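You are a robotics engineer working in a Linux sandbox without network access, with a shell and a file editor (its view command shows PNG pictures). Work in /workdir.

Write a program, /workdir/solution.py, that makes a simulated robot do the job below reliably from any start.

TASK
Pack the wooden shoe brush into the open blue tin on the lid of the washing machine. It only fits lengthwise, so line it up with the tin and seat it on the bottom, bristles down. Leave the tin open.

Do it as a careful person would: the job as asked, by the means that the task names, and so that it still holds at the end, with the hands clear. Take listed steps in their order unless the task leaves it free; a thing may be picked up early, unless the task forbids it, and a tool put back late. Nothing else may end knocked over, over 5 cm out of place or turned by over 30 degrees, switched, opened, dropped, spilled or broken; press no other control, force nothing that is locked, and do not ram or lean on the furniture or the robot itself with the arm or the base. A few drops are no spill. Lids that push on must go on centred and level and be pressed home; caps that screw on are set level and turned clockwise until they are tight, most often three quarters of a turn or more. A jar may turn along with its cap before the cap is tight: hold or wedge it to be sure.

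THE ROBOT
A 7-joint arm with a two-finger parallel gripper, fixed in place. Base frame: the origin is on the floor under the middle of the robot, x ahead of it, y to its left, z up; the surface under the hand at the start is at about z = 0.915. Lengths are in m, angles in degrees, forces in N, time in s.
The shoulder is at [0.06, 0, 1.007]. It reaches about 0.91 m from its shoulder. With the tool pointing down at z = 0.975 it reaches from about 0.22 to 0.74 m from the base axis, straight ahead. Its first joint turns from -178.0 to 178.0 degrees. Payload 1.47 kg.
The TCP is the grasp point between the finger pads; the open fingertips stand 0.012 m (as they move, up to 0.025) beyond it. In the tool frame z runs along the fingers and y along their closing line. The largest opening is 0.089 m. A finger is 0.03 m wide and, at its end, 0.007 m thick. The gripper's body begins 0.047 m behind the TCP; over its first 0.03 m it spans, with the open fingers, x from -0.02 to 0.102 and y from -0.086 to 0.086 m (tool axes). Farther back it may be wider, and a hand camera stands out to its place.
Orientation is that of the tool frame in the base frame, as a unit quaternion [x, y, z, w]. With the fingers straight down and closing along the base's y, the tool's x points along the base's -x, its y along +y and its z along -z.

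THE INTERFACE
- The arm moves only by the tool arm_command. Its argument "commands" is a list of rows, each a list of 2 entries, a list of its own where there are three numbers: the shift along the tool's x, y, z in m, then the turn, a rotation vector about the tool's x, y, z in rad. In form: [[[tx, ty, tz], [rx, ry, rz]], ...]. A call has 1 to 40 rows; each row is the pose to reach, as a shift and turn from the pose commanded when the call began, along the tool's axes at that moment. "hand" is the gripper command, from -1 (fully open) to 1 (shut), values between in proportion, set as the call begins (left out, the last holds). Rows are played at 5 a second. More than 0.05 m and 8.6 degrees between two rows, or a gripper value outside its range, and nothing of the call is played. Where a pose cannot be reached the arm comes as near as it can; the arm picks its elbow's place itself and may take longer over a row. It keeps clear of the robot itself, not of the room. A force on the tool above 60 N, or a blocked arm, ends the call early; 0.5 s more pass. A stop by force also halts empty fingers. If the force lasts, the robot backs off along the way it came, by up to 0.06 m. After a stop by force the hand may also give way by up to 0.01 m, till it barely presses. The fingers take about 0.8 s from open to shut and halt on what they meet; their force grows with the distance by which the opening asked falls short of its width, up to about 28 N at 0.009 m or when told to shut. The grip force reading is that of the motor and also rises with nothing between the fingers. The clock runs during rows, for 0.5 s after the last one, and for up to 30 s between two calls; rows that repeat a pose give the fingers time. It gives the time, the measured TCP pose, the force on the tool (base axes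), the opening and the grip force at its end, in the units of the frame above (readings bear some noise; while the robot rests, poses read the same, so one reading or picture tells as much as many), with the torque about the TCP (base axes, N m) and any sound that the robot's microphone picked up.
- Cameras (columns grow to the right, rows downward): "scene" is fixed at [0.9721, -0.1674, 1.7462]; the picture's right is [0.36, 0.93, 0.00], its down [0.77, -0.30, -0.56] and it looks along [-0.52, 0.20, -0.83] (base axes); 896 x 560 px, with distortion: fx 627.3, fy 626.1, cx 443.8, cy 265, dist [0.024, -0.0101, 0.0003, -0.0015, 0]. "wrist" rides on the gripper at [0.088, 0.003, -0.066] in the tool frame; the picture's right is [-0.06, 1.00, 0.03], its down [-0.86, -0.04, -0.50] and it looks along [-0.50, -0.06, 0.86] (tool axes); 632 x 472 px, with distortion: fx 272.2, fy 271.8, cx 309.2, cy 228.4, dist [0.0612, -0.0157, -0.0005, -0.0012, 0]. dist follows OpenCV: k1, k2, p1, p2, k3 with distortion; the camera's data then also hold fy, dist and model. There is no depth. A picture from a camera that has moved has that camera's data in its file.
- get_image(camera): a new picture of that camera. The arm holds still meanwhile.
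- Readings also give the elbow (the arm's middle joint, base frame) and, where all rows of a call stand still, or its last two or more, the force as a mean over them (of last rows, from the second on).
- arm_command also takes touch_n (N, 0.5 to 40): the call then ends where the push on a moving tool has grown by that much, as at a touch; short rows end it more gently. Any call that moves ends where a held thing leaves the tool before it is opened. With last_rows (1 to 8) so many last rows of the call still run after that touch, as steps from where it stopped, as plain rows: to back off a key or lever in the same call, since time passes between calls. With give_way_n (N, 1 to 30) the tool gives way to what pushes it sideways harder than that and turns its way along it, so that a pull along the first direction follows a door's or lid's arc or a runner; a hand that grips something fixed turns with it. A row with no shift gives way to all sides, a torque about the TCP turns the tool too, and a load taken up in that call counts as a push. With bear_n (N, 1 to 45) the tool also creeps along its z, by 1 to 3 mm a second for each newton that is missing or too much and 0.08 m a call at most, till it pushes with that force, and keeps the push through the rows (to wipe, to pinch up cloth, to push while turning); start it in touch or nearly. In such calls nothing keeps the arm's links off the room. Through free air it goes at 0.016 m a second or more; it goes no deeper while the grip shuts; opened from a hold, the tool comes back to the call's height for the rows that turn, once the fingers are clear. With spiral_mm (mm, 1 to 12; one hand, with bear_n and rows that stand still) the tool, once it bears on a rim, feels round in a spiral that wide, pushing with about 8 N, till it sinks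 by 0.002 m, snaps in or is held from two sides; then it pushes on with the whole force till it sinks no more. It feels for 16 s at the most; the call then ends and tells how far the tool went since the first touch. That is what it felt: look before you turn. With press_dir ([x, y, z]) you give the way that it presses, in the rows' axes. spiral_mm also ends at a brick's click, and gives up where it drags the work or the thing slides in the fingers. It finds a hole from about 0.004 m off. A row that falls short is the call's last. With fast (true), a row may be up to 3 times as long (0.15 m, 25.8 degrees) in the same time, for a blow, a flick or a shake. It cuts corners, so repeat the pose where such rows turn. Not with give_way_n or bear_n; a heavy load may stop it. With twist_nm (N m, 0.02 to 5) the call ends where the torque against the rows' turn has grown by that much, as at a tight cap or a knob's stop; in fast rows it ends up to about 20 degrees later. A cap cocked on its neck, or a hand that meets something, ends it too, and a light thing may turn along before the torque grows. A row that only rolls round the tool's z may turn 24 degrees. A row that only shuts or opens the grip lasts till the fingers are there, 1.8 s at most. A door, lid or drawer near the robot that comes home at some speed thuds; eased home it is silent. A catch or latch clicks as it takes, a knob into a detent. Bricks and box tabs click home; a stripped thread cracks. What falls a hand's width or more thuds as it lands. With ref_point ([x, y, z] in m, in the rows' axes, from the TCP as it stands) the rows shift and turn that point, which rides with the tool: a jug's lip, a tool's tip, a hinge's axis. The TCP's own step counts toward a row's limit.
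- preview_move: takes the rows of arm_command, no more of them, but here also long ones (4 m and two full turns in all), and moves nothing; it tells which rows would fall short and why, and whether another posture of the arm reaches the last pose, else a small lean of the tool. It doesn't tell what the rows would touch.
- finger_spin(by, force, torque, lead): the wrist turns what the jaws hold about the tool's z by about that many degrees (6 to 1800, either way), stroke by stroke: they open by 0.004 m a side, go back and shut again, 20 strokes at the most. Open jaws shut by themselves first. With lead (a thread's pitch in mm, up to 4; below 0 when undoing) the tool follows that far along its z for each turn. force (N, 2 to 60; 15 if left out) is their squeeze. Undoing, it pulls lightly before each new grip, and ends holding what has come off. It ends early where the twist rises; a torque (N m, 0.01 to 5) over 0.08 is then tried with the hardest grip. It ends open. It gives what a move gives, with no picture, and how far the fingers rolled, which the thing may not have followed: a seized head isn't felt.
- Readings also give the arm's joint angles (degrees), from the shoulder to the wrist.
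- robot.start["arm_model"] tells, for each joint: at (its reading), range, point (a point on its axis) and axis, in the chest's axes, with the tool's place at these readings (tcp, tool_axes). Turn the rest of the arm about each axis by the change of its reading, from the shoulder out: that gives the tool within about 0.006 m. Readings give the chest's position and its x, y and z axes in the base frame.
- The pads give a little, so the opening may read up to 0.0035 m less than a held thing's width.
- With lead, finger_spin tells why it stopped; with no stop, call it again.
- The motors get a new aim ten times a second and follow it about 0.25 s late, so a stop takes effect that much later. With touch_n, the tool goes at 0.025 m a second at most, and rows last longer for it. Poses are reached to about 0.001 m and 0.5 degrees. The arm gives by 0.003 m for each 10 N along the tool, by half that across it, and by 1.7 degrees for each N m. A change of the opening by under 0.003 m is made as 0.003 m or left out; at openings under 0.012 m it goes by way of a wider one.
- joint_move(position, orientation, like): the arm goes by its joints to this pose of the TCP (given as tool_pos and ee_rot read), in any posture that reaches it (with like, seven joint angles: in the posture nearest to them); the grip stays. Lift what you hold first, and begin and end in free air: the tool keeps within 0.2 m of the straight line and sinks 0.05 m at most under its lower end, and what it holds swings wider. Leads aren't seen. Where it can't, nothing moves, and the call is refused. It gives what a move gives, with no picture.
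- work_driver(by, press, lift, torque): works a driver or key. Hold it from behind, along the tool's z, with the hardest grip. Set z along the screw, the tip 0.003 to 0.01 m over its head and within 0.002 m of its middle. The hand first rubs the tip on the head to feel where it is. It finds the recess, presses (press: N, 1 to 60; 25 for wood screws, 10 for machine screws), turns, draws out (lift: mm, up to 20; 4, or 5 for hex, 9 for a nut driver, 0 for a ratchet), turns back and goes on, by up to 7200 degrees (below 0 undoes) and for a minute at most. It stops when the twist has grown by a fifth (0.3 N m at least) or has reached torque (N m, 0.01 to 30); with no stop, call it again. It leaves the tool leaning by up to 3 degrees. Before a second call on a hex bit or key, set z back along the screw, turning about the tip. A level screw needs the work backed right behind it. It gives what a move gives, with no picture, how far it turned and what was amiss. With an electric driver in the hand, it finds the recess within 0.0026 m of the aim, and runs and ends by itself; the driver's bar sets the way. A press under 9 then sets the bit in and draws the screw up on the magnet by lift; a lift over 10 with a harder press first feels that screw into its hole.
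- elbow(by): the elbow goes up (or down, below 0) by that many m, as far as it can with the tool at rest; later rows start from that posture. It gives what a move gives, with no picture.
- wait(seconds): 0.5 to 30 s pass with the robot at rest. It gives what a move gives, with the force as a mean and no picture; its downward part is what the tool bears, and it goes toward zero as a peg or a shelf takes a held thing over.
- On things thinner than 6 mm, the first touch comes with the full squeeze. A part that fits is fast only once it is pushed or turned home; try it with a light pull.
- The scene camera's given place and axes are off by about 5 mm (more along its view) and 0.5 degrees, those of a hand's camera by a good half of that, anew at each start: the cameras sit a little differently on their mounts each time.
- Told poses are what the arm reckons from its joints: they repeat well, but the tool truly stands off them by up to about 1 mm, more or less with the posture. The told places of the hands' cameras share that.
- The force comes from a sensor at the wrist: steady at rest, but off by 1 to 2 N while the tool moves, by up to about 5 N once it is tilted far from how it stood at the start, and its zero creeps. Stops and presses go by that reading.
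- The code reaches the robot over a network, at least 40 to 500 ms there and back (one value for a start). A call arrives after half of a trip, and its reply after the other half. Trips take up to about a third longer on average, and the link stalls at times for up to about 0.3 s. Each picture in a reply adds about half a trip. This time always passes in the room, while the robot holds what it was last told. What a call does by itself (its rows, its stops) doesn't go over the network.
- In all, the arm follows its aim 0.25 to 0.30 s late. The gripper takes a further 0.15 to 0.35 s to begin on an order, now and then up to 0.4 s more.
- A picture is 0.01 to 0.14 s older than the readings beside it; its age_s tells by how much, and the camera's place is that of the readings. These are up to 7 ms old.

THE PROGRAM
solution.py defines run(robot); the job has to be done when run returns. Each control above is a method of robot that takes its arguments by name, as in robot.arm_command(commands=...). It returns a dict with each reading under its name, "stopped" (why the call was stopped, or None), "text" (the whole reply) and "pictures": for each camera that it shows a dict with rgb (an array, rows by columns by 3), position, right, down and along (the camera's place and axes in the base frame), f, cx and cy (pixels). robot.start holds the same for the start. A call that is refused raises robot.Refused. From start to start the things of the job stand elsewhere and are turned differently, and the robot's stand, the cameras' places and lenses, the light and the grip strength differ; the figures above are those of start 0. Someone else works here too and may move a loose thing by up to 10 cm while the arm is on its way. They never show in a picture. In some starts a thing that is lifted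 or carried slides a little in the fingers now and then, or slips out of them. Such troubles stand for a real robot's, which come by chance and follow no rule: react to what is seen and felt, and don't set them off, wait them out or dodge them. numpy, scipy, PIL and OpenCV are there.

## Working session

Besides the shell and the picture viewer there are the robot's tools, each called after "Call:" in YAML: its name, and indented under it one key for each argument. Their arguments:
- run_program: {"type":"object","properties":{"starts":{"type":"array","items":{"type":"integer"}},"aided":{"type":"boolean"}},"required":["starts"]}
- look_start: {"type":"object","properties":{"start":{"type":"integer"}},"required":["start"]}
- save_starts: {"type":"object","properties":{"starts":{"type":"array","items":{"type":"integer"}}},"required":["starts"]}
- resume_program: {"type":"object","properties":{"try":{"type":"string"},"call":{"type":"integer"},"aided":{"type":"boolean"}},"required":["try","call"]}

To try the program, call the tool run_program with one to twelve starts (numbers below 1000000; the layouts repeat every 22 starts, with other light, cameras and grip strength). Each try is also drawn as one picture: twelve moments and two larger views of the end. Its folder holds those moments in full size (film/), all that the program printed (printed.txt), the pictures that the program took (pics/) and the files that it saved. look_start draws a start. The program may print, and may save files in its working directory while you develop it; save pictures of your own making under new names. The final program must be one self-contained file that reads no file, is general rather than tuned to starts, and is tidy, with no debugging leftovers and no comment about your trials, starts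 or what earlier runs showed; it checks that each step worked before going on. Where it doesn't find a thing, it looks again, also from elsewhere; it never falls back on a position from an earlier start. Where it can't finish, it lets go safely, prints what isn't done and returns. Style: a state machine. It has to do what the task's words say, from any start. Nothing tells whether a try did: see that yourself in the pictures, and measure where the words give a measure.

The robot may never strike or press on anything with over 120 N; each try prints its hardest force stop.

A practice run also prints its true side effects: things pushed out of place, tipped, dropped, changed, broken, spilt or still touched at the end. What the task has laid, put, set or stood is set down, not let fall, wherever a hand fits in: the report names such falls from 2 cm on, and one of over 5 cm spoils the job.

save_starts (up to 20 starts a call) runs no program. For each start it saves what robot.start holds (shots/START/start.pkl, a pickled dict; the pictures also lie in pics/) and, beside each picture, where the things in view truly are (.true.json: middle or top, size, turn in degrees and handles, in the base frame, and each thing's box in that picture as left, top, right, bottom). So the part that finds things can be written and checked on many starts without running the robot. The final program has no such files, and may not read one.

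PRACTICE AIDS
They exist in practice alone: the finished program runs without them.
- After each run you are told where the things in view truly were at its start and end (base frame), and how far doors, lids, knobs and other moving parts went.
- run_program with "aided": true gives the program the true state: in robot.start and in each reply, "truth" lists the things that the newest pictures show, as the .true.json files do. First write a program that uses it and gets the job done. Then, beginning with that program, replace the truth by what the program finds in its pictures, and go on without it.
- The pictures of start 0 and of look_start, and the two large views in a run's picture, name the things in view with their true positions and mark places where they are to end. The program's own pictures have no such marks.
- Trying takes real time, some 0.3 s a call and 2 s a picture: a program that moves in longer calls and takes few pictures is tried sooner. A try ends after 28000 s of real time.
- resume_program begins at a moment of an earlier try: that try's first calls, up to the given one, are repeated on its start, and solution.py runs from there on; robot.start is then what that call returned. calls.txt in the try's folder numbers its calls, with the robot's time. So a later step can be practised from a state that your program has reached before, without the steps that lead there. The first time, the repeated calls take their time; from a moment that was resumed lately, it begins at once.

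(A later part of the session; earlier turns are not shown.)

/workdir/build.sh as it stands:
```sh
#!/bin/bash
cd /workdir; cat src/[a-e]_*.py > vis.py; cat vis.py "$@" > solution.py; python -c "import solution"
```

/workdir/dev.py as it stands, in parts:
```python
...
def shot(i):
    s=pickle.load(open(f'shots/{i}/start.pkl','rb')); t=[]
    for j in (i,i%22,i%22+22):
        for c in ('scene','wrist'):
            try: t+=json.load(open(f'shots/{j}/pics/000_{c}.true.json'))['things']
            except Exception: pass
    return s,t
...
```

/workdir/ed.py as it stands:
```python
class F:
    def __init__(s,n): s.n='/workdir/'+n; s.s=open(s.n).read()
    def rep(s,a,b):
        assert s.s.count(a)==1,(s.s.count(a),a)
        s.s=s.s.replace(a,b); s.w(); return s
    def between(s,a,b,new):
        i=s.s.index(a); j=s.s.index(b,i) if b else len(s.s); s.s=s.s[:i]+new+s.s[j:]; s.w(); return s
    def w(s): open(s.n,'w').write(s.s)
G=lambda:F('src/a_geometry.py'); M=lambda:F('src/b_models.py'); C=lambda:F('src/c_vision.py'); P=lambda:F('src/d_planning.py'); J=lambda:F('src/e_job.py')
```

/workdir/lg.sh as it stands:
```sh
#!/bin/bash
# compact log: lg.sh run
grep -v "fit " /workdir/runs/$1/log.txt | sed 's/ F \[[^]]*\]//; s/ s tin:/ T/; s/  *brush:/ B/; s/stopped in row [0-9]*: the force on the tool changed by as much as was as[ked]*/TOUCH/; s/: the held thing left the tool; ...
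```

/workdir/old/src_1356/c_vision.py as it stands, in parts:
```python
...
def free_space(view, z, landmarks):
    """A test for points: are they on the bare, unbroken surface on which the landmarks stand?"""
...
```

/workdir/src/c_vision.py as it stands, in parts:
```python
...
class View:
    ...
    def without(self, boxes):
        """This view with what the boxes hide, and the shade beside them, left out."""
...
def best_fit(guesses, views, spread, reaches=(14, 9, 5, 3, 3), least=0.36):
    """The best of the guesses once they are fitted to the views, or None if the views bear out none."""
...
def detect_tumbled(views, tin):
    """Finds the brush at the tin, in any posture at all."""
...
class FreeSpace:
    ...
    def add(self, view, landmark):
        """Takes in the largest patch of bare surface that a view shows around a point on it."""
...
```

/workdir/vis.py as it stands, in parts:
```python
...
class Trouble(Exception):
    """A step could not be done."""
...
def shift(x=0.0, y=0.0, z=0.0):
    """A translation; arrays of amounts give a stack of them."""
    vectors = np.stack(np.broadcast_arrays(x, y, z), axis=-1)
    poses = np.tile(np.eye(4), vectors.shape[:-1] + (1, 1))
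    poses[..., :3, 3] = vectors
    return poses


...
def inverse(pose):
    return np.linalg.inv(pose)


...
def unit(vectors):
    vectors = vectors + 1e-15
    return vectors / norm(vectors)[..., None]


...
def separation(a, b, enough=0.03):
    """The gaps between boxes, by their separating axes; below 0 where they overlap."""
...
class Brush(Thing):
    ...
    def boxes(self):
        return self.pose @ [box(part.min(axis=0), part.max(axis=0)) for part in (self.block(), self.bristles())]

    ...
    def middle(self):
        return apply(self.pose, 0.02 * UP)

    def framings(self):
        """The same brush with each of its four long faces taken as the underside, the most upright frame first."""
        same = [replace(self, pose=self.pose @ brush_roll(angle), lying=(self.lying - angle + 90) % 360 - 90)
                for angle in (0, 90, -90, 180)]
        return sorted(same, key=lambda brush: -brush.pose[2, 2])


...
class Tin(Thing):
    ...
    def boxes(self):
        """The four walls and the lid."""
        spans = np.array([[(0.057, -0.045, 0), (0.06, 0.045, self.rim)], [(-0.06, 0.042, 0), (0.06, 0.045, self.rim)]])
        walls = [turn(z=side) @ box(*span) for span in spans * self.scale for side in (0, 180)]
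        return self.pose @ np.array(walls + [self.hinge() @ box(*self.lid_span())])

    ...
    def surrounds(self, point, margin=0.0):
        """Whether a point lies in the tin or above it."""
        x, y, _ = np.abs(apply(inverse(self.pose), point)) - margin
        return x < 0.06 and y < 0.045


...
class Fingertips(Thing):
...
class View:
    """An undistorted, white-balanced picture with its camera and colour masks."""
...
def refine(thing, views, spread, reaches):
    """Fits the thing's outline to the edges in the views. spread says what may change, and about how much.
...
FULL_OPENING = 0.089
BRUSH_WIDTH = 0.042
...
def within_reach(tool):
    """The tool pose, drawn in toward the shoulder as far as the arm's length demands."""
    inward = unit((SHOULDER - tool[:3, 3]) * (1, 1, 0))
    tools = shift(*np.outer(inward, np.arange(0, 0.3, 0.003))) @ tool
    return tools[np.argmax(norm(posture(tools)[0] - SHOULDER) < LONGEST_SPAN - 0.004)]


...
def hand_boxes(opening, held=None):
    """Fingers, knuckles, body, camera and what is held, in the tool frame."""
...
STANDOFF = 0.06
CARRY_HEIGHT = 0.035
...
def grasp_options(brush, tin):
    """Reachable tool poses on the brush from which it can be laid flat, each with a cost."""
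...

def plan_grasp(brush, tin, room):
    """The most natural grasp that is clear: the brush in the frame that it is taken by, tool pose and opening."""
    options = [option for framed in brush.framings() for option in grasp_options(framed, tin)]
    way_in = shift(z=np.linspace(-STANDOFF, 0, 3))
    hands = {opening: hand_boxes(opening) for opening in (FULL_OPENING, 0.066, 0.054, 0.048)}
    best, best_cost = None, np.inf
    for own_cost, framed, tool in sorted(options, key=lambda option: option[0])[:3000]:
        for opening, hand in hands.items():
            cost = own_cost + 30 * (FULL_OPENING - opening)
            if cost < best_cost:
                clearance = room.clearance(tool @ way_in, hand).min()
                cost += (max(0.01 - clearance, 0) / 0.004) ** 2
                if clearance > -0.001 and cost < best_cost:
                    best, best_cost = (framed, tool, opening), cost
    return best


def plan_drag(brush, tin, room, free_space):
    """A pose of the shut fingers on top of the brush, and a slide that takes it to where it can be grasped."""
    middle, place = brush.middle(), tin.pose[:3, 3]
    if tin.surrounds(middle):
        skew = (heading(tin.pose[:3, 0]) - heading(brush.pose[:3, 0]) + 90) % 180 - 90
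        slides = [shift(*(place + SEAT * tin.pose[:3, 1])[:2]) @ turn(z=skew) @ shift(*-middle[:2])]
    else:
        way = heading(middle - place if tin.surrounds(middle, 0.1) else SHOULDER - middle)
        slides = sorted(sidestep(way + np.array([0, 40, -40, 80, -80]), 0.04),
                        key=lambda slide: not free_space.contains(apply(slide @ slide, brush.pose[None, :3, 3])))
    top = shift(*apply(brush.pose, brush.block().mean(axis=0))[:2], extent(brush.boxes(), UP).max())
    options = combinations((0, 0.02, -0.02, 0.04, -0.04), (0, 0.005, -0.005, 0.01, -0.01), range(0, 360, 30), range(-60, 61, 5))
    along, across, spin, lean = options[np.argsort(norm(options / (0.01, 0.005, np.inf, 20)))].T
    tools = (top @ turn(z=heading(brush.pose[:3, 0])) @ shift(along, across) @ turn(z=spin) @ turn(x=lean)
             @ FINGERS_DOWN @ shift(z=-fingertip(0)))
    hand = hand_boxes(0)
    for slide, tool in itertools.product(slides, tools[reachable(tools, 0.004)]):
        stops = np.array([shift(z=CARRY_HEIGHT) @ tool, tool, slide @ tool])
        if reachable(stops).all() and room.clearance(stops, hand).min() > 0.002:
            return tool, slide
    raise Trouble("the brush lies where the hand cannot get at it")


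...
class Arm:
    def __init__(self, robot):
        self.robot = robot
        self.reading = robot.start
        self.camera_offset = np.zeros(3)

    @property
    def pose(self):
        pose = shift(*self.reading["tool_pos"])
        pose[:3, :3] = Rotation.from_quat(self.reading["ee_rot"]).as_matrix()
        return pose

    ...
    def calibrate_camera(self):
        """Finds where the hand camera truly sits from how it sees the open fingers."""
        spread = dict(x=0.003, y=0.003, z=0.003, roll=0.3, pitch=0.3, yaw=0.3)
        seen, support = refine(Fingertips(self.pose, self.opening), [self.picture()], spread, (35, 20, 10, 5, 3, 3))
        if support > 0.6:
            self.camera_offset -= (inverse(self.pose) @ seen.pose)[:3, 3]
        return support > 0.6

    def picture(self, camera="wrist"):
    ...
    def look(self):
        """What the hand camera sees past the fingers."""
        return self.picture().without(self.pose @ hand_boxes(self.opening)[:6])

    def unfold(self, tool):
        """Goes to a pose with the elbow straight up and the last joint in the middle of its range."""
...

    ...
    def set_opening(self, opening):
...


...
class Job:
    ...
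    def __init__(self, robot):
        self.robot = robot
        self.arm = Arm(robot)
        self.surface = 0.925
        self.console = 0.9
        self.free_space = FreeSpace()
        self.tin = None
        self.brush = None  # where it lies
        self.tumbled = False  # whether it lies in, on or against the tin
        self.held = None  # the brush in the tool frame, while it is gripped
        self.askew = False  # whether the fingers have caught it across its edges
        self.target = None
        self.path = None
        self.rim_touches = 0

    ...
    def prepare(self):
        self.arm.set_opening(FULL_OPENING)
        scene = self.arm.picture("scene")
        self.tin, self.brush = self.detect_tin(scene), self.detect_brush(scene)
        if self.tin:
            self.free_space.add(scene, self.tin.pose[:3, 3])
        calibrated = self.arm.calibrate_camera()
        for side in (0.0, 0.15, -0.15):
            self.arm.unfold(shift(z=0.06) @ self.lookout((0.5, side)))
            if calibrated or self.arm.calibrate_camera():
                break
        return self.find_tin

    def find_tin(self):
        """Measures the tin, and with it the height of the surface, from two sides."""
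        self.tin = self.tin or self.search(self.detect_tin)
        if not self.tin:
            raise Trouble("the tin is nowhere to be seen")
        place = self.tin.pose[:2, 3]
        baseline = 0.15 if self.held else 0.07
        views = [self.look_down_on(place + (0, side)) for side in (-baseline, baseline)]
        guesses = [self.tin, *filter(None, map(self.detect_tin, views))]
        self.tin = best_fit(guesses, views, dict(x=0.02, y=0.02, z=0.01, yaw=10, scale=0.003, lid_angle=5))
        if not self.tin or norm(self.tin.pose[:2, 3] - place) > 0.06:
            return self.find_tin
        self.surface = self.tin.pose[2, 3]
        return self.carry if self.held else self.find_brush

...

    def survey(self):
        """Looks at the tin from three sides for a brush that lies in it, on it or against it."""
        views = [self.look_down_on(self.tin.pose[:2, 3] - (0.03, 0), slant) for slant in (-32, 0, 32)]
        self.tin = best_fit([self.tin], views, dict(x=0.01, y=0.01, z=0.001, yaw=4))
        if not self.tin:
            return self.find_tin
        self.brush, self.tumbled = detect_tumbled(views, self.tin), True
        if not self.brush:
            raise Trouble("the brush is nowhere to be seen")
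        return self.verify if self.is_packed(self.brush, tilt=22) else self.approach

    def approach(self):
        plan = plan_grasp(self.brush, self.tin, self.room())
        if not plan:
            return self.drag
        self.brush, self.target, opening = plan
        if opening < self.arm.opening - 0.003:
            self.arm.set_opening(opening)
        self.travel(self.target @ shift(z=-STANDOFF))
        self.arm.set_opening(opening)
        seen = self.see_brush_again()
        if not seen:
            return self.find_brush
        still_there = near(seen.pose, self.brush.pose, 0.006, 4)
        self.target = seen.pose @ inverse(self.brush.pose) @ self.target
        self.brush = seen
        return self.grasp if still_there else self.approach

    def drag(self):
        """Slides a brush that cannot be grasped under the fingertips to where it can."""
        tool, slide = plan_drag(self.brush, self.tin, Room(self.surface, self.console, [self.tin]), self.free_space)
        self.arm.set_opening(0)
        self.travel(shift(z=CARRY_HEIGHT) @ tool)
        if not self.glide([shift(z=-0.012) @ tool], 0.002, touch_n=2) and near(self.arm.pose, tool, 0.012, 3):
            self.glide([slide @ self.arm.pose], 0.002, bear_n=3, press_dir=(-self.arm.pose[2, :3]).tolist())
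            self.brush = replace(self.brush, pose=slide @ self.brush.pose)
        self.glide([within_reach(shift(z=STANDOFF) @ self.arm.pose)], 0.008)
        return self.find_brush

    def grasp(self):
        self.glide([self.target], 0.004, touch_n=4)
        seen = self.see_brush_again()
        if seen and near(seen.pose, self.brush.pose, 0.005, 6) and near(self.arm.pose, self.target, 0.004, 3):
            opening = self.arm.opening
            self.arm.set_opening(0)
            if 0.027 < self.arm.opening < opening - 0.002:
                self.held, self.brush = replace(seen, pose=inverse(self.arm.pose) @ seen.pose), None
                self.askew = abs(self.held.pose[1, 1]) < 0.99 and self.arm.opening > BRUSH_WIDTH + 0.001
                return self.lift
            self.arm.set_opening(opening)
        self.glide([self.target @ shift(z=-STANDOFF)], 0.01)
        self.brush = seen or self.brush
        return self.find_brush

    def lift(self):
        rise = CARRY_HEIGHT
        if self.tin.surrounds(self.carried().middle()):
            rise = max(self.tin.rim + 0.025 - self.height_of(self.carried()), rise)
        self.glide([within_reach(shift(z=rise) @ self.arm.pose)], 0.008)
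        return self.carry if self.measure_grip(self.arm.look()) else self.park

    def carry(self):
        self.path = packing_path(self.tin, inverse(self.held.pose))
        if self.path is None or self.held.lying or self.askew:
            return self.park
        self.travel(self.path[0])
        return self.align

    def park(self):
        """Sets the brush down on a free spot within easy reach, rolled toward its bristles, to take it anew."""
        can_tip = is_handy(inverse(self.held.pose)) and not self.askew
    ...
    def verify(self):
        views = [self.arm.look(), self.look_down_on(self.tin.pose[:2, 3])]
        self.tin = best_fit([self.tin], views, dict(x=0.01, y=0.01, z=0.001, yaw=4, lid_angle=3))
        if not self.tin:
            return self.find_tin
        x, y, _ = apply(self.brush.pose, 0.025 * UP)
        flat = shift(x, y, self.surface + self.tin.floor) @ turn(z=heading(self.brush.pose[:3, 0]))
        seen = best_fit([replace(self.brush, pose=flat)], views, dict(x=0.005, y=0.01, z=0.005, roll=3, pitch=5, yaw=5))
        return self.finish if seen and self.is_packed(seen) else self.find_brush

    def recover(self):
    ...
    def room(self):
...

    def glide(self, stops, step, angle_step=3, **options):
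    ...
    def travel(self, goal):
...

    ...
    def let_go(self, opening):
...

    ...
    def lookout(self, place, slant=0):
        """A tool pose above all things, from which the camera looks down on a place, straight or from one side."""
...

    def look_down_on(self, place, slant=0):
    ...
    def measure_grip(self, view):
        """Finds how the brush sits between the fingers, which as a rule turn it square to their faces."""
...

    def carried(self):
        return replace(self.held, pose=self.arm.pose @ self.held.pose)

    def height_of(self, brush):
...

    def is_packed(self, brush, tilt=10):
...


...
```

```bash
cd /workdir && ./lg.sh 014_start10 | sed -n 70,100p; echo 'def setup(j): j.MOST_VISITS=6' > few.py; ./build.sh hook.py few.py
```

```text
97 t260 25r {touch_n: 3} [0.6202 0.0795 0.9746 y-30.5 t0.1] w 0.04 TOUCH B[0.62 0.079] z0.925 y-31.0 t89 T[0.645 -0.118] z0.926 y139.0 t0
98 t261 2r {hand: 1.0} [0.6202 0.0795 0.9746 y-30.5 t0.1] w 0.04 B[0.62 0.079] z0.925 y-31.0 t89 T[0.645 -0.118] z0.926 y139.0 t0
99 t263 2r {hand: -0.48} [0.6202 0.0795 0.9746 y-30.5 t0.1] w 0.0664 B[0.62 0.079] z0.926 y-31.0 t90 T[0.645 -0.118] z0.926 y139.0 t0
100 t265 6r  [0.6200 0.0795 1.0347 y-30.5 t0.0] w 0.0664 B[0.62 0.079] z0.926 y-31.0 t90 T[0.645 -0.118] z0.926 y139.0 t0
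find_brush
101 t267 7r  [0.5602 0.0714 1.1341 y8.5 t30.0] w 0.0664 B[0.62 0.079] z0.926 y-31.0 t90 T[0.645 -0.118] z0.926 y139.0 t0
102 t269 2r {hand: -1.0} [0.5605 0.0716 1.1347 y8.5 t30.0] w 0.0889 B[0.62 0.079] z0.926 y-31.0 t90 T[0.645 -0.118] z0.926 y139.0 t0
approach
104 t275 8r  [0.6201 0.0819 1.0351 y-30.3 t0.1] w 0.0889 B[0.62 0.079] z0.926 y-31.0 t90 T[0.645 -0.118] z0.926 y139.0 t0
105 t277 2r {hand: -1.0} [0.6201 0.0820 1.0337 y-30.3 t0.1] w 0.0889 B[0.62 0.079] z0.926 y-31.0 t90 T[0.645 -0.118] z0.926 y139.0 t0
grasp
107 t282 15r {touch_n: 4} [0.6213 0.0817 0.9746 y-30.3 t1.4] w 0.0889 B[0.62 0.079] z0.926 y-31.0 t90 T[0.645 -0.118] z0.926 y139.0 t0
109 t285 2r {hand: 1.0} [0.6217 0.0817 0.9747 y-29.8 t1.6] w 0.04 B[0.621 0.081] z0.926 y-30.0 t90 T[0.645 -0.118] z0.926 y139.0 t0
lift
110 t287 5r  [0.6215 0.0818 1.0093 y-29.8 t1.6] w 0.04 B[0.62 0.081] z0.96 y-30.0 t90 T[0.645 -0.118] z0.926 y139.0 t0
carry
park
112 t289 1r  [0.6198 0.0786 1.0081 y-30.5 t0.5] w 0.04 B[0.619 0.078] z0.959 y-31.0 t89 T[0.645 -0.118] z0.926 y139.0 t0
114 t294 24r {touch_n: 3} [0.6202 0.0793 0.9749 y-30.5 t0.3] w 0.04 TOUCH B[0.62 0.079] z0.925 y-31.0 t88 T[0.645 -0.118] z0.926 y139.0 t0
115 t295 2r {hand: 1.0} [0.6202 0.0793 0.9749 y-30.5 t0.3] w 0.04 B[0.62 0.079] z0.925 y-31.0 t88 T[0.645 -0.118] z0.926 y139.0 t0
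116 t297 2r {hand: -0.48} [0.6201 0.0793 0.9750 y-30.5 t0.8] w 0.0664 B[0.62 0.079] z0.926 y-31.0 t90 T[0.645 -0.118] z0.926 y139.0 t0
117 t299 6r  [0.6189 0.0798 1.0344 y-30.5 t0.8] w 0.0664 B[0.62 0.079] z0.926 y-31.0 t90 T[0.645 -0.118] z0.926 y139.0 t0
find_brush
118 t302 7r  [0.5612 0.0710 1.1360 y8.2 t30.0] w 0.0664 B[0.62 0.079] z0.926 y-31.0 t90 T[0.645 -0.118] z0.926 y139.0 t0
119 t303 2r {hand: -1.0} [0.5614 0.0711 1.1359 y8.1 t30.0] w 0.0889 B[0.62 0.079] z0.926 y-31.0 t90 T[0.645 -0.118] z0.926 y139.0 t0
approach
121 t309 7r  [0.6198 0.0825 1.0340 y-30.3 t0.1] w 0.0889 B[0.62 0.079] z0.926 y-31.0 t90 T[0.645 -0.118] z0.926 y139.0 t0
122 t310 2r {hand: -1.0} [0.6192 0.0822 1.0331 y-30.3 t0.1] w 0.0889 B[0.62 0.079] z0.926 y-31.0 t90 T[0.645 -0.118] z0.926 y139.0 t0
grasp
124 t314 15r {touch_n: 4} [0.6215 0.0823 0.9751 y-30.2 t1.7] w 0.0889 B[0.62 0.079] z0.926 y-31.0 t90 T[0.645 -0.118] z0.926 y139.0 t0
126 t318 2r {hand: 1.0} [0.6215 0.0821 0.9751 y-30.2 t1.7] w 0.04 B[0.621 0.081] z0.926 y-30.0 t90 T[0.645 -0.118] z0.926 y139.0 t0
```

Call:
resume_program:
  try: "014_start10"
  call: 85
  aided: true

```text
start 10: the program ran to its end; ended at 339 s after 86 calls; force stops 0; side effects: tin was pushed out of place; picture: runs/015_start10/film.png
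truly, at the start (base frame, m): shoe brush middle [0.619, -0.037, 0.946], turned 133.0 degrees; laces tin top [0.617, -0.235, 0.928], turned 106.0 degrees
truly, at the end (base frame, m): shoe brush middle [0.652, -0.091, 0.95], turned 143.0 degrees; laces tin top [0.656, -0.089, 0.928], turned 143.0 degrees; laces tin lid middle [0.618, -0.138, 1.033], turned to 110.0 degrees (shut 0.0, open 110.0); laces tin middle [0.656, -0.089, 0.956], turned 143.0 degrees; washer lid middle [0.694, -0.055, 0.92], turned to -0.0 degrees (shut 0.0, open 100.0); open polish tin middle [0.825, -0.148, 0.933], turned 3.0 degrees; washer cycle dial middle [1.0, -0.057, 1.005], turned to 0.0 degrees (shut 0.0, open 275.0); washer start button middle [1.02, -0.171, 1.016], slid to -0.0 (shut 0.0, open 0.004)
truly, parts that move: laces tin lid turns from 0 (shut) to 110 (open) degrees: 109.9 at the start, 109.9 to 110 on the way, 110 at the end; washer lid turns from 0 (shut) to 100 (open) degrees: -0 at the start, -0 to -0 on the way, -0 at the end; lint bin lid turns from 0 (shut) to 88 (open) degrees: -0 at the start, -0 to -0 on the way, -0 at the end; washer load size knob turns from 0 (shut) to 120 (open) degrees: 60 at the start, 60 to 60 on the way, 60 at the end; washer cycle dial turns from 0 (shut) to 275 (open) degrees: 0 at the start, 0 to 0 on the way, 0 at the end; washer start button slides from 0 (shut) to 4 (open) mm: -0 at the start, -0 to -0 on the way, -0 at the end
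Done: the brush lies in the open tin, bristles down.
T B B S A G L C park B A G L C park B A G L C align insert release verify t=339
```

```bash
cd /workdir && ./lg.sh 015_start10 j | sed 's/ z0.926 y1[0-9.]* t0$//' | sed -n 1,70p
```

```text
prepare
1 t170 2r {hand: -1.0} [0.6209 -0.0812 1.0312 y43.3 t33.8] w 0.0889 j [-4 0 -10 117 33 42 -76] B[0.642 -0.083] z0.923 y38.0 t90 T[0.656 -0.088]
4 t176 0r  [0.4398 -0.0004 1.1947 y-0.1 t30.1] w 0.0889 j [0 -39 0 125 0 64 0] B[0.642 -0.083] z0.923 y38.0 t90 T[0.656 -0.088]
6 t178 0r  [0.4430 0.1314 1.1946 y18.9 t29.8] w 0.0889 j [18 -34 1 122 0 63 0] B[0.642 -0.083] z0.923 y38.0 t90 T[0.656 -0.088]
8 t181 0r  [0.4434 -0.1304 1.1951 y-18.8 t30.0] w 0.0889 j [-19 -35 0 122 0 63 0] B[0.642 -0.083] z0.923 y38.0 t90 T[0.656 -0.088]
find_tin
11 t185 6r  [0.5972 -0.1419 1.1364 y-15.0 t30.1] w 0.0889 j [-17 -7 2 109 0 48 0] B[0.642 -0.083] z0.923 y38.0 t90 T[0.656 -0.088]
13 t188 5r  [0.5956 -0.0150 1.1333 y-1.3 t29.8] w 0.0889 j [-10 -11 7 113 2 48 -2] B[0.642 -0.083] z0.923 y38.0 t90 T[0.656 -0.088]
find_brush
16 t194 7r  [0.7585 -0.1246 1.1357 y-10.2 t30.3] w 0.0889 j [-12 26 3 67 -2 57 1] B[0.642 -0.083] z0.923 y38.0 t90 T[0.656 -0.088]
find_brush
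20 t202 6r  [0.5830 -0.1199 1.1344 y-12.9 t29.9] w 0.0889 j [-15 -11 2 113 1 48 -1] B[0.642 -0.083] z0.923 y38.0 t90 T[0.656 -0.088]
survey
22 t206 6r  [0.5845 0.0326 1.1435 y8.4 t42.9] w 0.0889 j [-10 -6 27 106 -40 67 30] B[0.642 -0.083] z0.923 y38.0 t90 T[0.656 -0.088]
24 t209 5r  [0.5669 -0.0784 1.1337 y-9.0 t30.1] w 0.0889 j [-11 -16 2 117 1 48 0] B[0.642 -0.083] z0.923 y38.0 t90 T[0.656 -0.088]
26 t212 5r  [0.5511 -0.1885 1.1428 y-25.4 t42.6] w 0.0889 j [-12 -5 -23 105 41 68 -30] B[0.642 -0.083] z0.923 y38.0 t90 T[0.656 -0.088]
approach
28 t221 10r  [0.6195 -0.0705 1.1223 y25.8 t11.7] w 0.0889 j [2 34 -10 44 -4 110 -34] B[0.642 -0.083] z0.923 y38.0 t90 T[0.656 -0.088]
29 t222 3r  [0.6545 -0.0736 1.0706 y25.8 t11.7] w 0.0889 j [1 40 -9 42 -3 106 -34] B[0.642 -0.083] z0.923 y38.0 t90 T[0.656 -0.088]
30 t223 2r {hand: -1.0} [0.6543 -0.0736 1.0702 y25.8 t11.8] w 0.0889 j [1 40 -9 42 -3 106 -34] B[0.642 -0.083] z0.923 y38.0 t90 T[0.656 -0.088]
grasp
32 t228 15r {touch_n: 4} [0.6447 -0.0817 1.0133 y25.8 t11.8] w 0.0889 j [2 32 -9 65 -4 91 -32] B[0.642 -0.083] z0.923 y38.0 t90 T[0.656 -0.088]
34 t231 2r {hand: 1.0} [0.6450 -0.0813 1.0135 y26.0 t11.7] w 0.044 j [2 32 -9 65 -4 91 -33] B[0.643 -0.085] z0.923 y32.0 t91 T[0.656 -0.088]
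lift
35 t234 11r  [0.6358 -0.0805 1.0992 y26.0 t11.7] w 0.0436 j [0 37 -9 43 -4 108 -35] B[0.634 -0.084] z1.008 y31.0 t92 T[0.656 -0.089]
carry
park
37 t237 7r  [0.5506 0.0045 1.0993 y26.0 t11.7] w 0.0436 j [10 11 -6 80 -6 98 -23] B[0.548 0.001] z1.008 y31.0 t92 T[0.656 -0.089]
38 t240 8r  [0.5231 -0.0360 1.0061 y43.4 t41.8] w 0.0425 j [12 -20 -25 141 41 35 -84] B[0.542 -0.022] z0.957 y44.0 t96 T[0.656 -0.089]
40 t246 25r {touch_n: 3} [0.5254 -0.0358 0.9707 y42.9 t40.5] w 0.0405 j [15 -15 -28 141 46 36 -90] TOUCH B[0.544 -0.02] z0.926 y41.0 t93 T[0.656 -0.089]
41 t247 2r {hand: 1.0} [0.5254 -0.0357 0.9712 y43.0 t40.6] w 0.0405 j [15 -15 -28 141 46 36 -90] B[0.544 -0.02] z0.927 y41.0 t93 T[0.656 -0.089]
42 t249 2r {hand: -0.48} [0.5253 -0.0349 0.9711 y43.1 t40.1] w 0.0664 j [15 -15 -27 141 45 36 -89] B[0.544 -0.02] z0.926 y41.0 t90 T[0.656 -0.089]
43 t251 6r  [0.4955 -0.0603 1.0177 y43.1 t40.1] w 0.0664 j [8 -24 -26 141 34 43 -82] B[0.544 -0.02] z0.926 y41.0 t90 T[0.656 -0.089]
find_brush
44 t254 8r  [0.4794 -0.0186 1.1348 y-2.8 t30.3] w 0.0664 j [-15 -34 9 132 9 53 -7] B[0.544 -0.02] z0.926 y41.0 t90 T[0.656 -0.089]
45 t256 2r {hand: -1.0} [0.4802 -0.0185 1.1346 y-2.7 t30.2] w 0.0889 j [-15 -34 9 132 9 52 -7] B[0.544 -0.02] z0.926 y41.0 t90 T[0.656 -0.089]
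approach
47 t260 8r  [0.5476 -0.0148 1.0329 y41.7 t5.0] w 0.0889 j [-10 5 11 100 -4 79 -40] B[0.544 -0.02] z0.926 y41.0 t90 T[0.656 -0.089]
48 t262 2r {hand: -1.0} [0.5476 -0.0148 1.0330 y41.5 t5.0] w 0.0889 j [-10 5 11 100 -4 79 -40] B[0.544 -0.02] z0.926 y41.0 t90 T[0.656 -0.089]
grasp
50 t266 15r {touch_n: 4} [0.5447 -0.0182 0.9736 y41.5 t4.8] w 0.0889 j [-10 5 10 109 -5 69 -40] B[0.544 -0.02] z0.926 y41.0 t90 T[0.656 -0.089]
52 t269 2r {hand: 1.0} [0.5446 -0.0184 0.9740 y41.9 t5.1] w 0.04 j [-10 5 10 109 -5 69 -40] B[0.544 -0.02] z0.926 y41.0 t90 T[0.656 -0.089]
lift
53 t271 5r  [0.5446 -0.0181 1.0087 y41.9 t5.1] w 0.04 j [-10 4 10 104 -5 75 -40] B[0.544 -0.019] z0.961 y41.0 t90 T[0.656 -0.089]
carry
park
55 t276 18r  [0.5311 0.0003 1.0257 y153.0 t57.6] w 0.04 j [6 30 20 80 -46 119 -129] B[0.519 -0.02] z0.983 y148.0 t32 T[0.656 -0.089]
56 t278 2r  [0.5301 -0.0016 1.0005 y153.3 t57.8] w 0.04 j [5 30 20 83 -46 116 -127] B[0.519 -0.022] z0.958 y149.0 t32 T[0.656 -0.089]
58 t283 24r {touch_n: 3} [0.5316 0.0008 0.9662 y153.3 t57.9] w 0.04 j [5 32 20 85 -45 112 -124] TOUCH B[0.52 -0.02] z0.924 y149.0 t32 T[0.656 -0.089]
59 t284 2r {hand: 1.0} [0.5316 0.0008 0.9663 y153.3 t57.9] w 0.04 j [5 32 20 85 -45 112 -124] B[0.52 -0.02] z0.924 y149.0 t32 T[0.656 -0.089]
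60 t286 2r {hand: 0.03} [0.5316 0.0008 0.9662 y153.3 t57.9] w 0.0431 j [5 32 20 85 -45 112 -124] B[0.521 -0.019] z0.924 y149.0 t30 T[0.656 -0.089]
61 t289 10r  [0.5438 0.0279 0.9665 y153.3 t58.0] w 0.0431 j [8 37 20 78 -46 116 -124] B[0.527 -0.002] z0.926 y149.0 t0 T[0.656 -0.089]
62 t291 7r  [0.5656 0.0733 0.9980 y153.3 t57.8] w 0.0431 j [16 46 19 58 -48 126 -128] B[0.527 -0.002] z0.926 y149.0 t0 T[0.656 -0.089]
find_brush
63 t297 25r  [0.4599 -0.0168 1.1354 y-2.4 t30.2] w 0.0431 j [-6 -38 3 134 2 54 -2] B[0.527 -0.002] z0.926 y149.0 t0 T[0.656 -0.089]
64 t299 2r {hand: -1.0} [0.4600 -0.0165 1.1355 y-2.2 t30.0] w 0.0884 j [-6 -38 3 134 2 54 -2] B[0.527 -0.002] z0.926 y149.0 t0 T[0.656 -0.089]
approach
66 t302 6r  [0.5275 -0.0020 1.0333 y-30.9 t0.3] w 0.0884 j [-11 -2 10 108 0 74 30] B[0.527 -0.002] z0.926 y149.0 t0 T[0.656 -0.089]
67 t303 2r {hand: -1.0} [0.5271 -0.0022 1.0330 y-30.7 t0.2] w 0.0884 j [-11 -2 10 108 0 74 30] B[0.527 -0.002] z0.926 y149.0 t0 T[0.656 -0.089]
grasp
69 t308 15r {touch_n: 4} [0.5278 -0.0006 0.9744 y-30.3 t0.4] w 0.0884 j [-10 -1 10 117 0 64 30] B[0.527 -0.002] z0.926 y149.0 t0 T[0.656 -0.089]
71 t311 2r {hand: 1.0} [0.5279 -0.0007 0.9743 y-30.3 t0.5] w 0.042 j [-10 -1 10 117 1 64 30] B[0.528 -0.001] z0.926 y150.0 t0 T[0.656 -0.089]
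lift
72 t313 5r  [0.5289 -0.0002 1.0102 y-30.3 t0.5] w 0.042 j [-10 -2 10 112 1 70 30] B[0.529 -0.001] z0.961 y150.0 t0 T[0.656 -0.089]
carry
74 t315 4r  [0.5744 0.0011 1.0542 y-37.1 t3.9] w 0.042 j [-8 9 11 91 -5 82 40] B[0.573 -0.001] z1.004 y143.0 t4 T[0.656 -0.089]
75 t318 7r  [0.6597 -0.0839 1.0573 y-37.1 t3.3] w 0.042 j [-12 30 8 61 -7 91 32] B[0.658 -0.086] z1.007 y143.0 t4 T[0.656 -0.089]
align
insert
77 t319 1r  [0.6586 -0.0850 1.0553 y-37.0 t3.5] w 0.042 j [-12 31 8 60 -6 91 32] B[0.657 -0.087] z1.004 y143.0 t4 T[0.656 -0.089]
```

View /workdir/runs/015_start10/film.png

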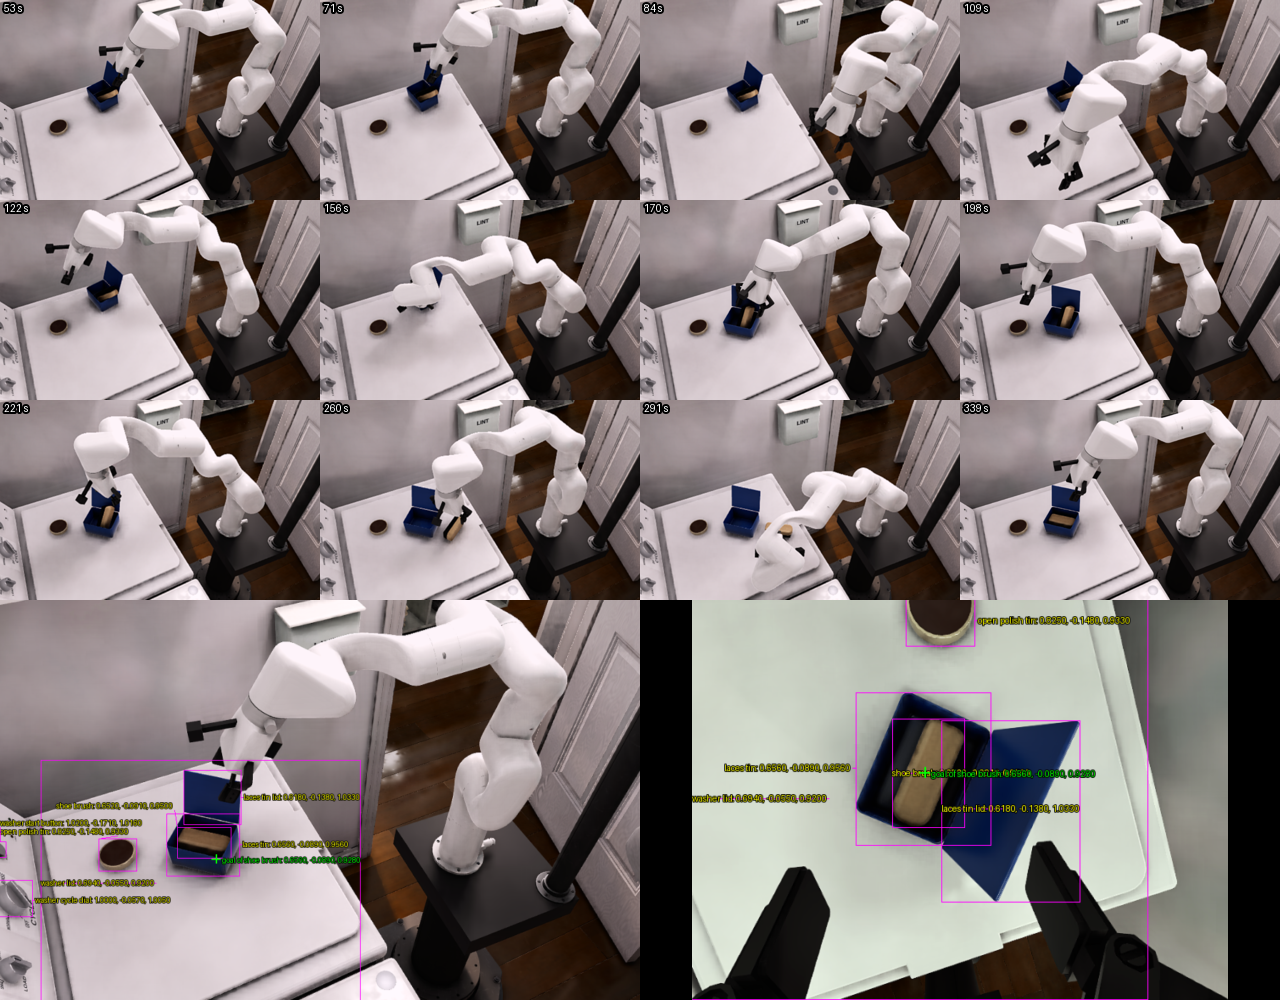

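```bash
cd /workdir && cat > /tmp/e.py <<'E'
from ed import *
p=P()
p.between("def plan_grasp(","def plan_drag",'''def plan_grasp(brush, tin, room):
    """The most natural grasp that is clear: the brush in the frame that it is taken by, tool pose and opening."""
    options = [option for framed in brush.framings() for option in grasp_options(framed, tin)]
    way_in, tin_boxes = shift(z=np.linspace(-STANDOFF, 0, 5)), tin.boxes()
    closing = {opening: np.array([hand_boxes(width) for width in np.linspace(opening, BRUSH_WIDTH, 5)])
               for opening in (FULL_OPENING, 0.066, 0.054, 0.048)}
    best, best_cost = None, np.inf
    for own_cost, framed, tool in sorted(options, key=lambda option: option[0])[:3000]:
        for opening, hands in closing.items():
            cost = own_cost + 30 * (FULL_OPENING - opening)
            if cost < best_cost and separation((tool @ hands)[:, :4, None], tin_boxes).min() > -0.001:
                clearance = room.clearance(tool @ way_in, hands[0]).min()
                cost += (max(0.01 - clearance, 0) / 0.004) ** 2
                if clearance > -0.001 and cost < best_cost:
                    best, best_cost = (framed, tool, opening), cost
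    return best


''')
j=J()
j.between("    def survey(","    def approach(",'''    def survey(self):
        """Looks at the tin from all sides for a brush that lies in it, on it or against it."""
        place = self.tin.pose[:2, 3]
        views = [self.look_down_on(place + farther * unit(place), slant)
                 for farther, slant in ((0, 0), (-0.03, -32), (-0.12, 0), (-0.03, 32), (0.13, 0))]
        self.tin = best_fit([self.tin], views, dict(x=0.01, y=0.01, z=0.001, yaw=4))
        if not self.tin:
            return self.find_tin
        self.brush, self.tumbled = detect_tumbled(views, self.tin), True
        if not self.brush:
            raise Trouble("the brush is nowhere to be seen")
        return self.verify if self.is_packed(self.brush, tilt=22) else self.approach

''')
j.between("    def lift(","    def carry(",'''    def lift(self):
        """Lifts the brush clear of the surface or the tin. Should the tin come along, both are put back."""
        start = self.arm.pose
        self.glide([within_reach(shift(z=0.02 if self.tumbled else CARRY_HEIGHT) @ start)], 0.008)
        if self.tumbled and self.has_tin_followed(start):
            self.glide([start], 0.002, touch_n=4)
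            self.let_go(self.grasp_opening)
            self.glide([start @ shift(z=-STANDOFF)], 0.005)
            return self.survey
        rise = self.tin.rim + 0.025 - self.height_of(self.carried())
        if rise > 0 and self.tin.surrounds(self.carried().middle()):
            self.glide([within_reach(shift(z=rise) @ self.arm.pose)], 0.008)
        self.tumbled = False
        return self.carry if self.measure_grip(self.arm.look()) else self.park

''')
j.rep("    def carried(self):",'''    def has_tin_followed(self, start):
        """Whether the tin has moved with the hand since the hand left this pose."""
        followed = replace(self.tin, pose=self.arm.pose @ inverse(start) @ self.tin.pose)
        view = self.arm.look().without(self.carried().boxes())
        seen = best_fit([self.tin, followed], [view], dict(x=0.005, y=0.005, roll=0.5, pitch=0.5, yaw=3))
        return seen is not None and seen.pose[2, 3] > self.surface + 0.01

    def carried(self):''')
j.rep("        return self.finish if seen and self.is_packed(seen) else self.find_brush\n","""        if seen and self.is_packed(seen):
            return self.finish
        return self.approach if self.tumbled else self.find_brush
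""")
j.rep("""        self.brush, self.target, opening = plan
        if opening < self.arm.opening - 0.003:
            self.arm.set_opening(opening)
        self.travel(self.target @ shift(z=-STANDOFF))
        self.arm.set_opening(opening)
""","""        self.brush, self.target, self.grasp_opening = plan
        if self.grasp_opening < self.arm.opening - 0.003:
            self.arm.set_opening(self.grasp_opening)
        self.travel(self.target @ shift(z=-STANDOFF))
        self.arm.set_opening(self.grasp_opening)
""")
j.rep("""            opening = self.arm.opening
            self.arm.set_opening(0)
            if 0.027 < self.arm.opening < opening - 0.002:""","""            self.arm.set_opening(0)
            if 0.027 < self.arm.opening < self.grasp_opening - 0.002:""")
j.rep("            self.arm.set_opening(opening)\n        self.glide([self.target @","            self.arm.set_opening(self.grasp_opening)\n        self.glide([self.target @")
j.rep("        self.target = None\n","        self.target = None\n        self.grasp_opening = FULL_OPENING\n")
E
PYTHONPATH=. python /tmp/e.py; ./build.sh hook.py few.py; for r in 010_start10 010_start16 010_start20; do ./lg.sh $r | grep -E "^(2[6-9]|3[0-8]) "; echo; done
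```

```text
26 t43 2r  [0.6187 -0.2563 1.0871 y-73.3 t3.2] w 0.0 B[0.601 -0.213] z0.926 y-43.0 t136 T[0.616 -0.233] z0.926 y107.0 t0
28 t45 2r {hand: 1.0} [0.6187 -0.2562 1.0868 y-73.3 t3.1] w 0.0 B[0.601 -0.213] z0.926 y-43.0 t136 T[0.616 -0.233] z0.926 y107.0 t0
29 t46 1r {touch_n: 8} [0.6187 -0.2561 1.0868 y-73.3 t3.1] w 0.0 B[0.601 -0.213] z0.926 y-43.0 t136 T[0.616 -0.233] z0.926 y107.0 t0
30 t48 8r  [0.5637 -0.2749 1.1335 y-28.7 t30.0] w 0.0 B[0.601 -0.213] z0.926 y-43.0 t136 T[0.616 -0.233] z0.926 y107.0 t0
31 t50 2r {hand: -1.0} [0.5635 -0.2747 1.1345 y-28.6 t30.0] w 0.0889 B[0.601 -0.213] z0.926 y-43.0 t136 T[0.616 -0.233] z0.926 y107.0 t0
33 t53 5r  [0.5597 -0.1469 1.1342 y-16.6 t30.0] w 0.0884 B[0.601 -0.213] z0.926 y-43.0 t136 T[0.616 -0.233] z0.926 y107.0 t0
35 t55 4r  [0.5734 -0.2364 1.1342 y-24.6 t30.1] w 0.0889 B[0.601 -0.213] z0.926 y-43.0 t136 T[0.616 -0.233] z0.926 y107.0 t0
37 t59 2r  [0.5640 -0.2826 1.1353 y-29.3 t30.1] w 0.0889 B[0.601 -0.213] z0.926 y-43.0 t136 T[0.616 -0.233] z0.926 y107.0 t0

26 t45 2r  [0.5779 -0.1874 1.0914 y-6.3 t3.6] w 0.0 B[0.571 -0.182] z0.929 y-5.0 t55 T[0.587 -0.193] z0.931 y175.0 t0
28 t47 2r {hand: 1.0} [0.5778 -0.1873 1.0914 y-6.3 t3.5] w 0.0 B[0.571 -0.182] z0.929 y-5.0 t55 T[0.587 -0.193] z0.931 y175.0 t0
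29 t48 1r {touch_n: 8} [0.5778 -0.1873 1.0914 y-6.3 t3.5] w 0.0 B[0.571 -0.182] z0.929 y-5.0 t55 T[0.587 -0.193] z0.931 y175.0 t0
30 t50 6r  [0.5346 -0.2372 1.1399 y-26.0 t30.1] w 0.0 B[0.571 -0.182] z0.929 y-5.0 t55 T[0.587 -0.193] z0.931 y175.0 t0
31 t52 2r {hand: -1.0} [0.5350 -0.2372 1.1404 y-26.5 t30.2] w 0.0888 B[0.571 -0.182] z0.929 y-5.0 t55 T[0.587 -0.193] z0.931 y175.0 t0
33 t55 5r  [0.5294 -0.1099 1.1397 y-13.1 t30.1] w 0.0888 B[0.571 -0.182] z0.929 y-5.0 t55 T[0.587 -0.193] z0.931 y175.0 t0
35 t57 2r  [0.5205 -0.1689 1.1415 y-20.2 t29.6] w 0.0888 B[0.571 -0.182] z0.929 y-5.0 t55 T[0.587 -0.193] z0.931 y175.0 t0
37 t60 3r  [0.5331 -0.2450 1.1409 y-27.2 t30.3] w 0.0888 B[0.571 -0.182] z0.929 y-5.0 t55 T[0.587 -0.193] z0.931 y175.0 t0

27 t45 2r {hand: 1.0} [0.5097 -0.1203 1.0857 y58.5 t6.0] w 0.0 B[0.534 -0.072] z0.929 y33.0 t90 T[0.53 -0.079] z0.925 y59.0 t0
28 t46 1r {touch_n: 8} [0.5097 -0.1203 1.0857 y58.5 t6.0] w 0.0 B[0.534 -0.072] z0.929 y33.0 t90 T[0.53 -0.079] z0.925 y59.0 t0
29 t50 12r  [0.4726 -0.1310 1.1343 y-17.7 t30.0] w 0.0 B[0.534 -0.072] z0.929 y33.0 t90 T[0.53 -0.079] z0.925 y59.0 t0
30 t52 2r {hand: -1.0} [0.4727 -0.1302 1.1341 y-17.5 t30.0] w 0.0888 B[0.534 -0.072] z0.929 y33.0 t90 T[0.53 -0.079] z0.925 y59.0 t0
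32 t54 5r  [0.4695 -0.0072 1.1331 y-0.6 t30.0] w 0.0888 B[0.534 -0.072] z0.929 y33.0 t90 T[0.53 -0.079] z0.925 y59.0 t0
33 t56 0r  [0.4700 -0.0080 1.1335 y-0.8 t30.0] w 0.0888 B[0.534 -0.072] z0.929 y33.0 t90 T[0.53 -0.079] z0.925 y59.0 t0
35 t58 4r  [0.4510 -0.1034 1.1336 y-15.1 t29.9] w 0.0888 B[0.534 -0.072] z0.929 y33.0 t90 T[0.53 -0.079] z0.925 y59.0 t0
37 t62 2r  [0.4733 -0.1390 1.1345 y-18.3 t30.0] w 0.0888 B[0.534 -0.072] z0.929 y33.0 t90 T[0.53 -0.079] z0.925 y59.0 t0
```

```bash
cd /workdir && for f in runs/*/log.txt; do echo -n "$(basename $(dirname $f)): "; grep "fit Fingertips" $f | sed 's/.*sup \([0-9.]*\).*/\1/' | tr '\n' ' '; echo -n "| "; done; python - <<'E'
from dev import *
from vis import *
o=[]
for i in range(32):
    s,t=shot(i); T=tool(s)
    seen,su=refine(Fingertips(T,s['grip_width']),[View(s['pictures']['wrist'])],dict(x=0.003, y=0.003, z=0.003, roll=0.3, pitch=0.3, yaw=0.3),(35, 20, 10, 5, 3, 3))
    o.append(round(su,2))
print(o)
E
```

```text
006_start0: 0.99 | 006_start13: 1.00 | 006_start18: 0.88 | 007_start1: 0.95 | 007_start14: 0.96 | 007_start15: 0.93 | 007_start17: 0.83 | 007_start19: 0.86 | 007_start21: 0.97 | 008_start12: 0.97 | 008_start16: 1.00 | 008_start19: 0.86 | 008_start20: 1.00 | 008_start26: 1.00 | 008_start29: 1.00 | 008_start4: 0.99 | 008_start7: 0.89 | 010_start10: 0.98 | 010_start12: 0.97 | 010_start16: 1.00 | 010_start20: 1.00 | 011_start11: 0.81 | 011_start4: 0.99 | 011_start6: 0.98 | 011_start9: 0.99 | 012_start9: | 013_start9: 0.91 | 014_start10: 0.85 | 015_start10: 0.54 0.54 0.57 0.77 | [np.float64(0.99), np.float64(0.99), np.float64(0.88), np.float64(0.98), np.float64(0.99), np.float64(0.96), np.float64(0.98), np.float64(0.89), np.float64(0.98), np.float64(0.99), np.float64(0.98), np.float64(0.81), np.float64(0.97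), np.float64(1.0), np.float64(0.97), np.float64(0.99), np.float64(1.0), np.float64(0.86), np.float64(0.9), np.float64(0.9), np.float64(1.0), np.float64(0.97), np.float64(0.91), np.float64(0.81), np.float64(0.99), np.float64(0.97), np.float64(1.0), np.float64(0.96), np.float64(0.99), np.float64(1.0), np.float64(0.99), np.float64(1.0)]
```

```bash
cd /workdir && cat > /tmp/e.py <<'E'
from ed import *
j=J()
j.rep("        self.camera_offset = np.zeros(3)\n","        self.camera_offset = np.zeros(3)\n        self.calibrated = False\n")
j.rep("""            self.camera_offset -= (inverse(self.pose) @ seen.pose)[:3, 3]
        return support > 0.6
""","""            self.camera_offset, self.calibrated = -(inverse(self.pose) @ seen.pose)[:3, 3], True
""")
j.between("        calibrated = self.arm","    def find_tin",'''        self.arm.calibrate_camera()
        for side in (0.0, 0.15, -0.15):
            with suppress(self.robot.Refused):
                self.arm.unfold(shift(z=0.06) @ self.lookout((0.5, side)))
                return self.find_tin
        raise Trouble("the arm does not unfold")

''')
j.rep("""        view = self.arm.look()
        self.free_space.add(""","""        if not self.held and not self.arm.calibrated:
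            self.arm.calibrate_camera()
        view = self.arm.look()
        self.free_space.add(""")
j.rep("if rise > 0 and self.tin.surrounds(self.carried().middle()):","if rise > 0 and self.tin.surrounds(self.carried().middle(), 0.015):")
E
PYTHONPATH=. python /tmp/e.py; ./build.sh hook.py few.py
```

```text
(no output)
```

Call:
resume_program:
  try: "010_start10"
  call: 35
  aided: true

```text
start 10: the program ran to its end; ended at 261 s after 104 calls; force stops 0; side effects: none; picture: runs/016_start10/film.png
truly, at the start (base frame, m): shoe brush middle [0.619, -0.037, 0.946], turned 133.0 degrees; laces tin top [0.617, -0.235, 0.928], turned 106.0 degrees
truly, at the end (base frame, m): shoe brush middle [0.611, -0.236, 0.95], turned -73.0 degrees; laces tin top [0.616, -0.235, 0.928], turned 107.0 degrees; laces tin lid middle [0.556, -0.253, 1.033], turned to 110.0 degrees (shut 0.0, open 110.0); laces tin middle [0.616, -0.235, 0.956], turned 107.0 degrees; washer lid middle [0.694, -0.055, 0.92], turned to -0.0 degrees (shut 0.0, open 100.0); open polish tin middle [0.825, -0.148, 0.933], turned 3.0 degrees; lint bin lid middle [0.238, -0.488, 1.192], turned to -0.0 degrees (shut 0.0, open 88.0)
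truly, parts that move: laces tin lid turns from 0 (shut) to 110 (open) degrees: 109.9 at the start, 109.9 to 110 on the way, 110 at the end; washer lid turns from 0 (shut) to 100 (open) degrees: -0 at the start, -0 to -0 on the way, -0 at the end; lint bin lid turns from 0 (shut) to 88 (open) degrees: -0 at the start, -0 to -0 on the way, -0 at the end; washer load size knob turns from 0 (shut) to 120 (open) degrees: 60 at the start, 60 to 60 on the way, 60 at the end; washer cycle dial turns from 0 (shut) to 275 (open) degrees: 0 at the start, 0 to 0 on the way, 0 at the end; washer start button slides from 0 (shut) to 4 (open) mm: -0 at the start, -0 to -0 on the way, -0 at the end
Done: the brush lies in the open tin, bristles down.
T B S A G L park B A G L C park B A G L C align insert release verify t=261
```

Call:
resume_program:
  try: "010_start16"
  call: 35
  aided: true

```text
start 16: the program ran to its end; ended at 174 s after 62 calls; force stops 0; side effects: none; picture: runs/017_start16/film.png
truly, at the start (base frame, m): shoe brush middle [0.732, 0.06, 0.951], turned 76.0 degrees; laces tin top [0.589, -0.194, 0.933], turned 174.0 degrees
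truly, at the end (base frame, m): shoe brush middle [0.571, -0.182, 0.988], turned -5.0 degrees; laces tin top [0.587, -0.193, 0.933], turned 175.0 degrees
truly, parts that move: laces tin lid turns from 0 (shut) to 110 (open) degrees: 110 at the start, 110 to 110 on the way, 110 at the end; washer lid turns from 0 (shut) to 100 (open) degrees: -0 at the start, -0 to -0 on the way, -0 at the end; washer cycle dial turns from 0 (shut) to 275 (open) degrees: 0 at the start, 0 to 0 on the way, 0 at the end; washer start button slides from 0 (shut) to 4 (open) mm: -0 at the start, -0 to -0 on the way, -0 at the end; washer temperature knob turns from 0 (shut) to 120 (open) degrees: 0 at the start, 0 to 0 on the way, 0 at the end; washer load size knob turns from 0 (shut) to 120 (open) degrees: 60 at the start, 60 to 60 on the way, 60 at the end; dryer timer dial turns from 0 (shut) to 280 (open) degrees: -0 at the start, -0 to -0 on the way, -0 at the end
Not done: the brush is not known to be seated in the tin, because the step 'find_brush' keeps failing.
T B B B B B B t=174
```

Call:
resume_program:
  try: "010_start20"
  call: 35
  aided: true

```text
start 20: the program ran to its end; ended at 305 s after 116 calls; force stops 0; side effects: none; picture: runs/018_start20/film.png
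truly, at the start (base frame, m): shoe brush middle [0.733, 0.005, 0.945], turned 131.0 degrees; laces tin top [0.53, -0.078, 0.927], turned 59.0 degrees; lint bin lid middle [0.218, -0.495, 1.192], turned to -0.0 degrees (shut 0.0, open 88.0); laces tin lid middle [0.477, -0.046, 1.032], turned to 110.0 degrees (shut 0.0, open 110.0); laces tin middle [0.53, -0.078, 0.955], turned 59.0 degrees
truly, at the end (base frame, m): shoe brush middle [0.527, -0.078, 0.949], turned -121.0 degrees; laces tin top [0.531, -0.079, 0.927], turned 59.0 degrees; laces tin lid middle [0.478, -0.047, 1.032], turned to 110.0 degrees (shut 0.0, open 110.0); laces tin middle [0.531, -0.079, 0.955], turned 59.0 degrees; washer lid middle [0.722, -0.12, 0.92], turned to -0.0 degrees (shut 0.0, open 100.0); open polish tin middle [0.812, -0.163, 0.933], turned -4.0 degrees
truly, parts that move: lint bin lid turns from 0 (shut) to 88 (open) degrees: -0 at the start, -0 to -0 on the way, -0 at the end; laces tin lid turns from 0 (shut) to 110 (open) degrees: 110 at the start, 110 to 110 on the way, 110 at the end; washer lid turns from 0 (shut) to 100 (open) degrees: -0 at the start, -0 to -0 on the way, -0 at the end; washer cycle dial turns from 0 (shut) to 275 (open) degrees: 0 at the start, 0 to 0 on the way, 0 at the end; washer load size knob turns from 0 (shut) to 120 (open) degrees: 60 at the start, 60 to 60 on the way, 60 at the end
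Done: the brush lies in the open tin, bristles down.
T B B B B S A G L C park B A G L C align insert release verify t=305
```

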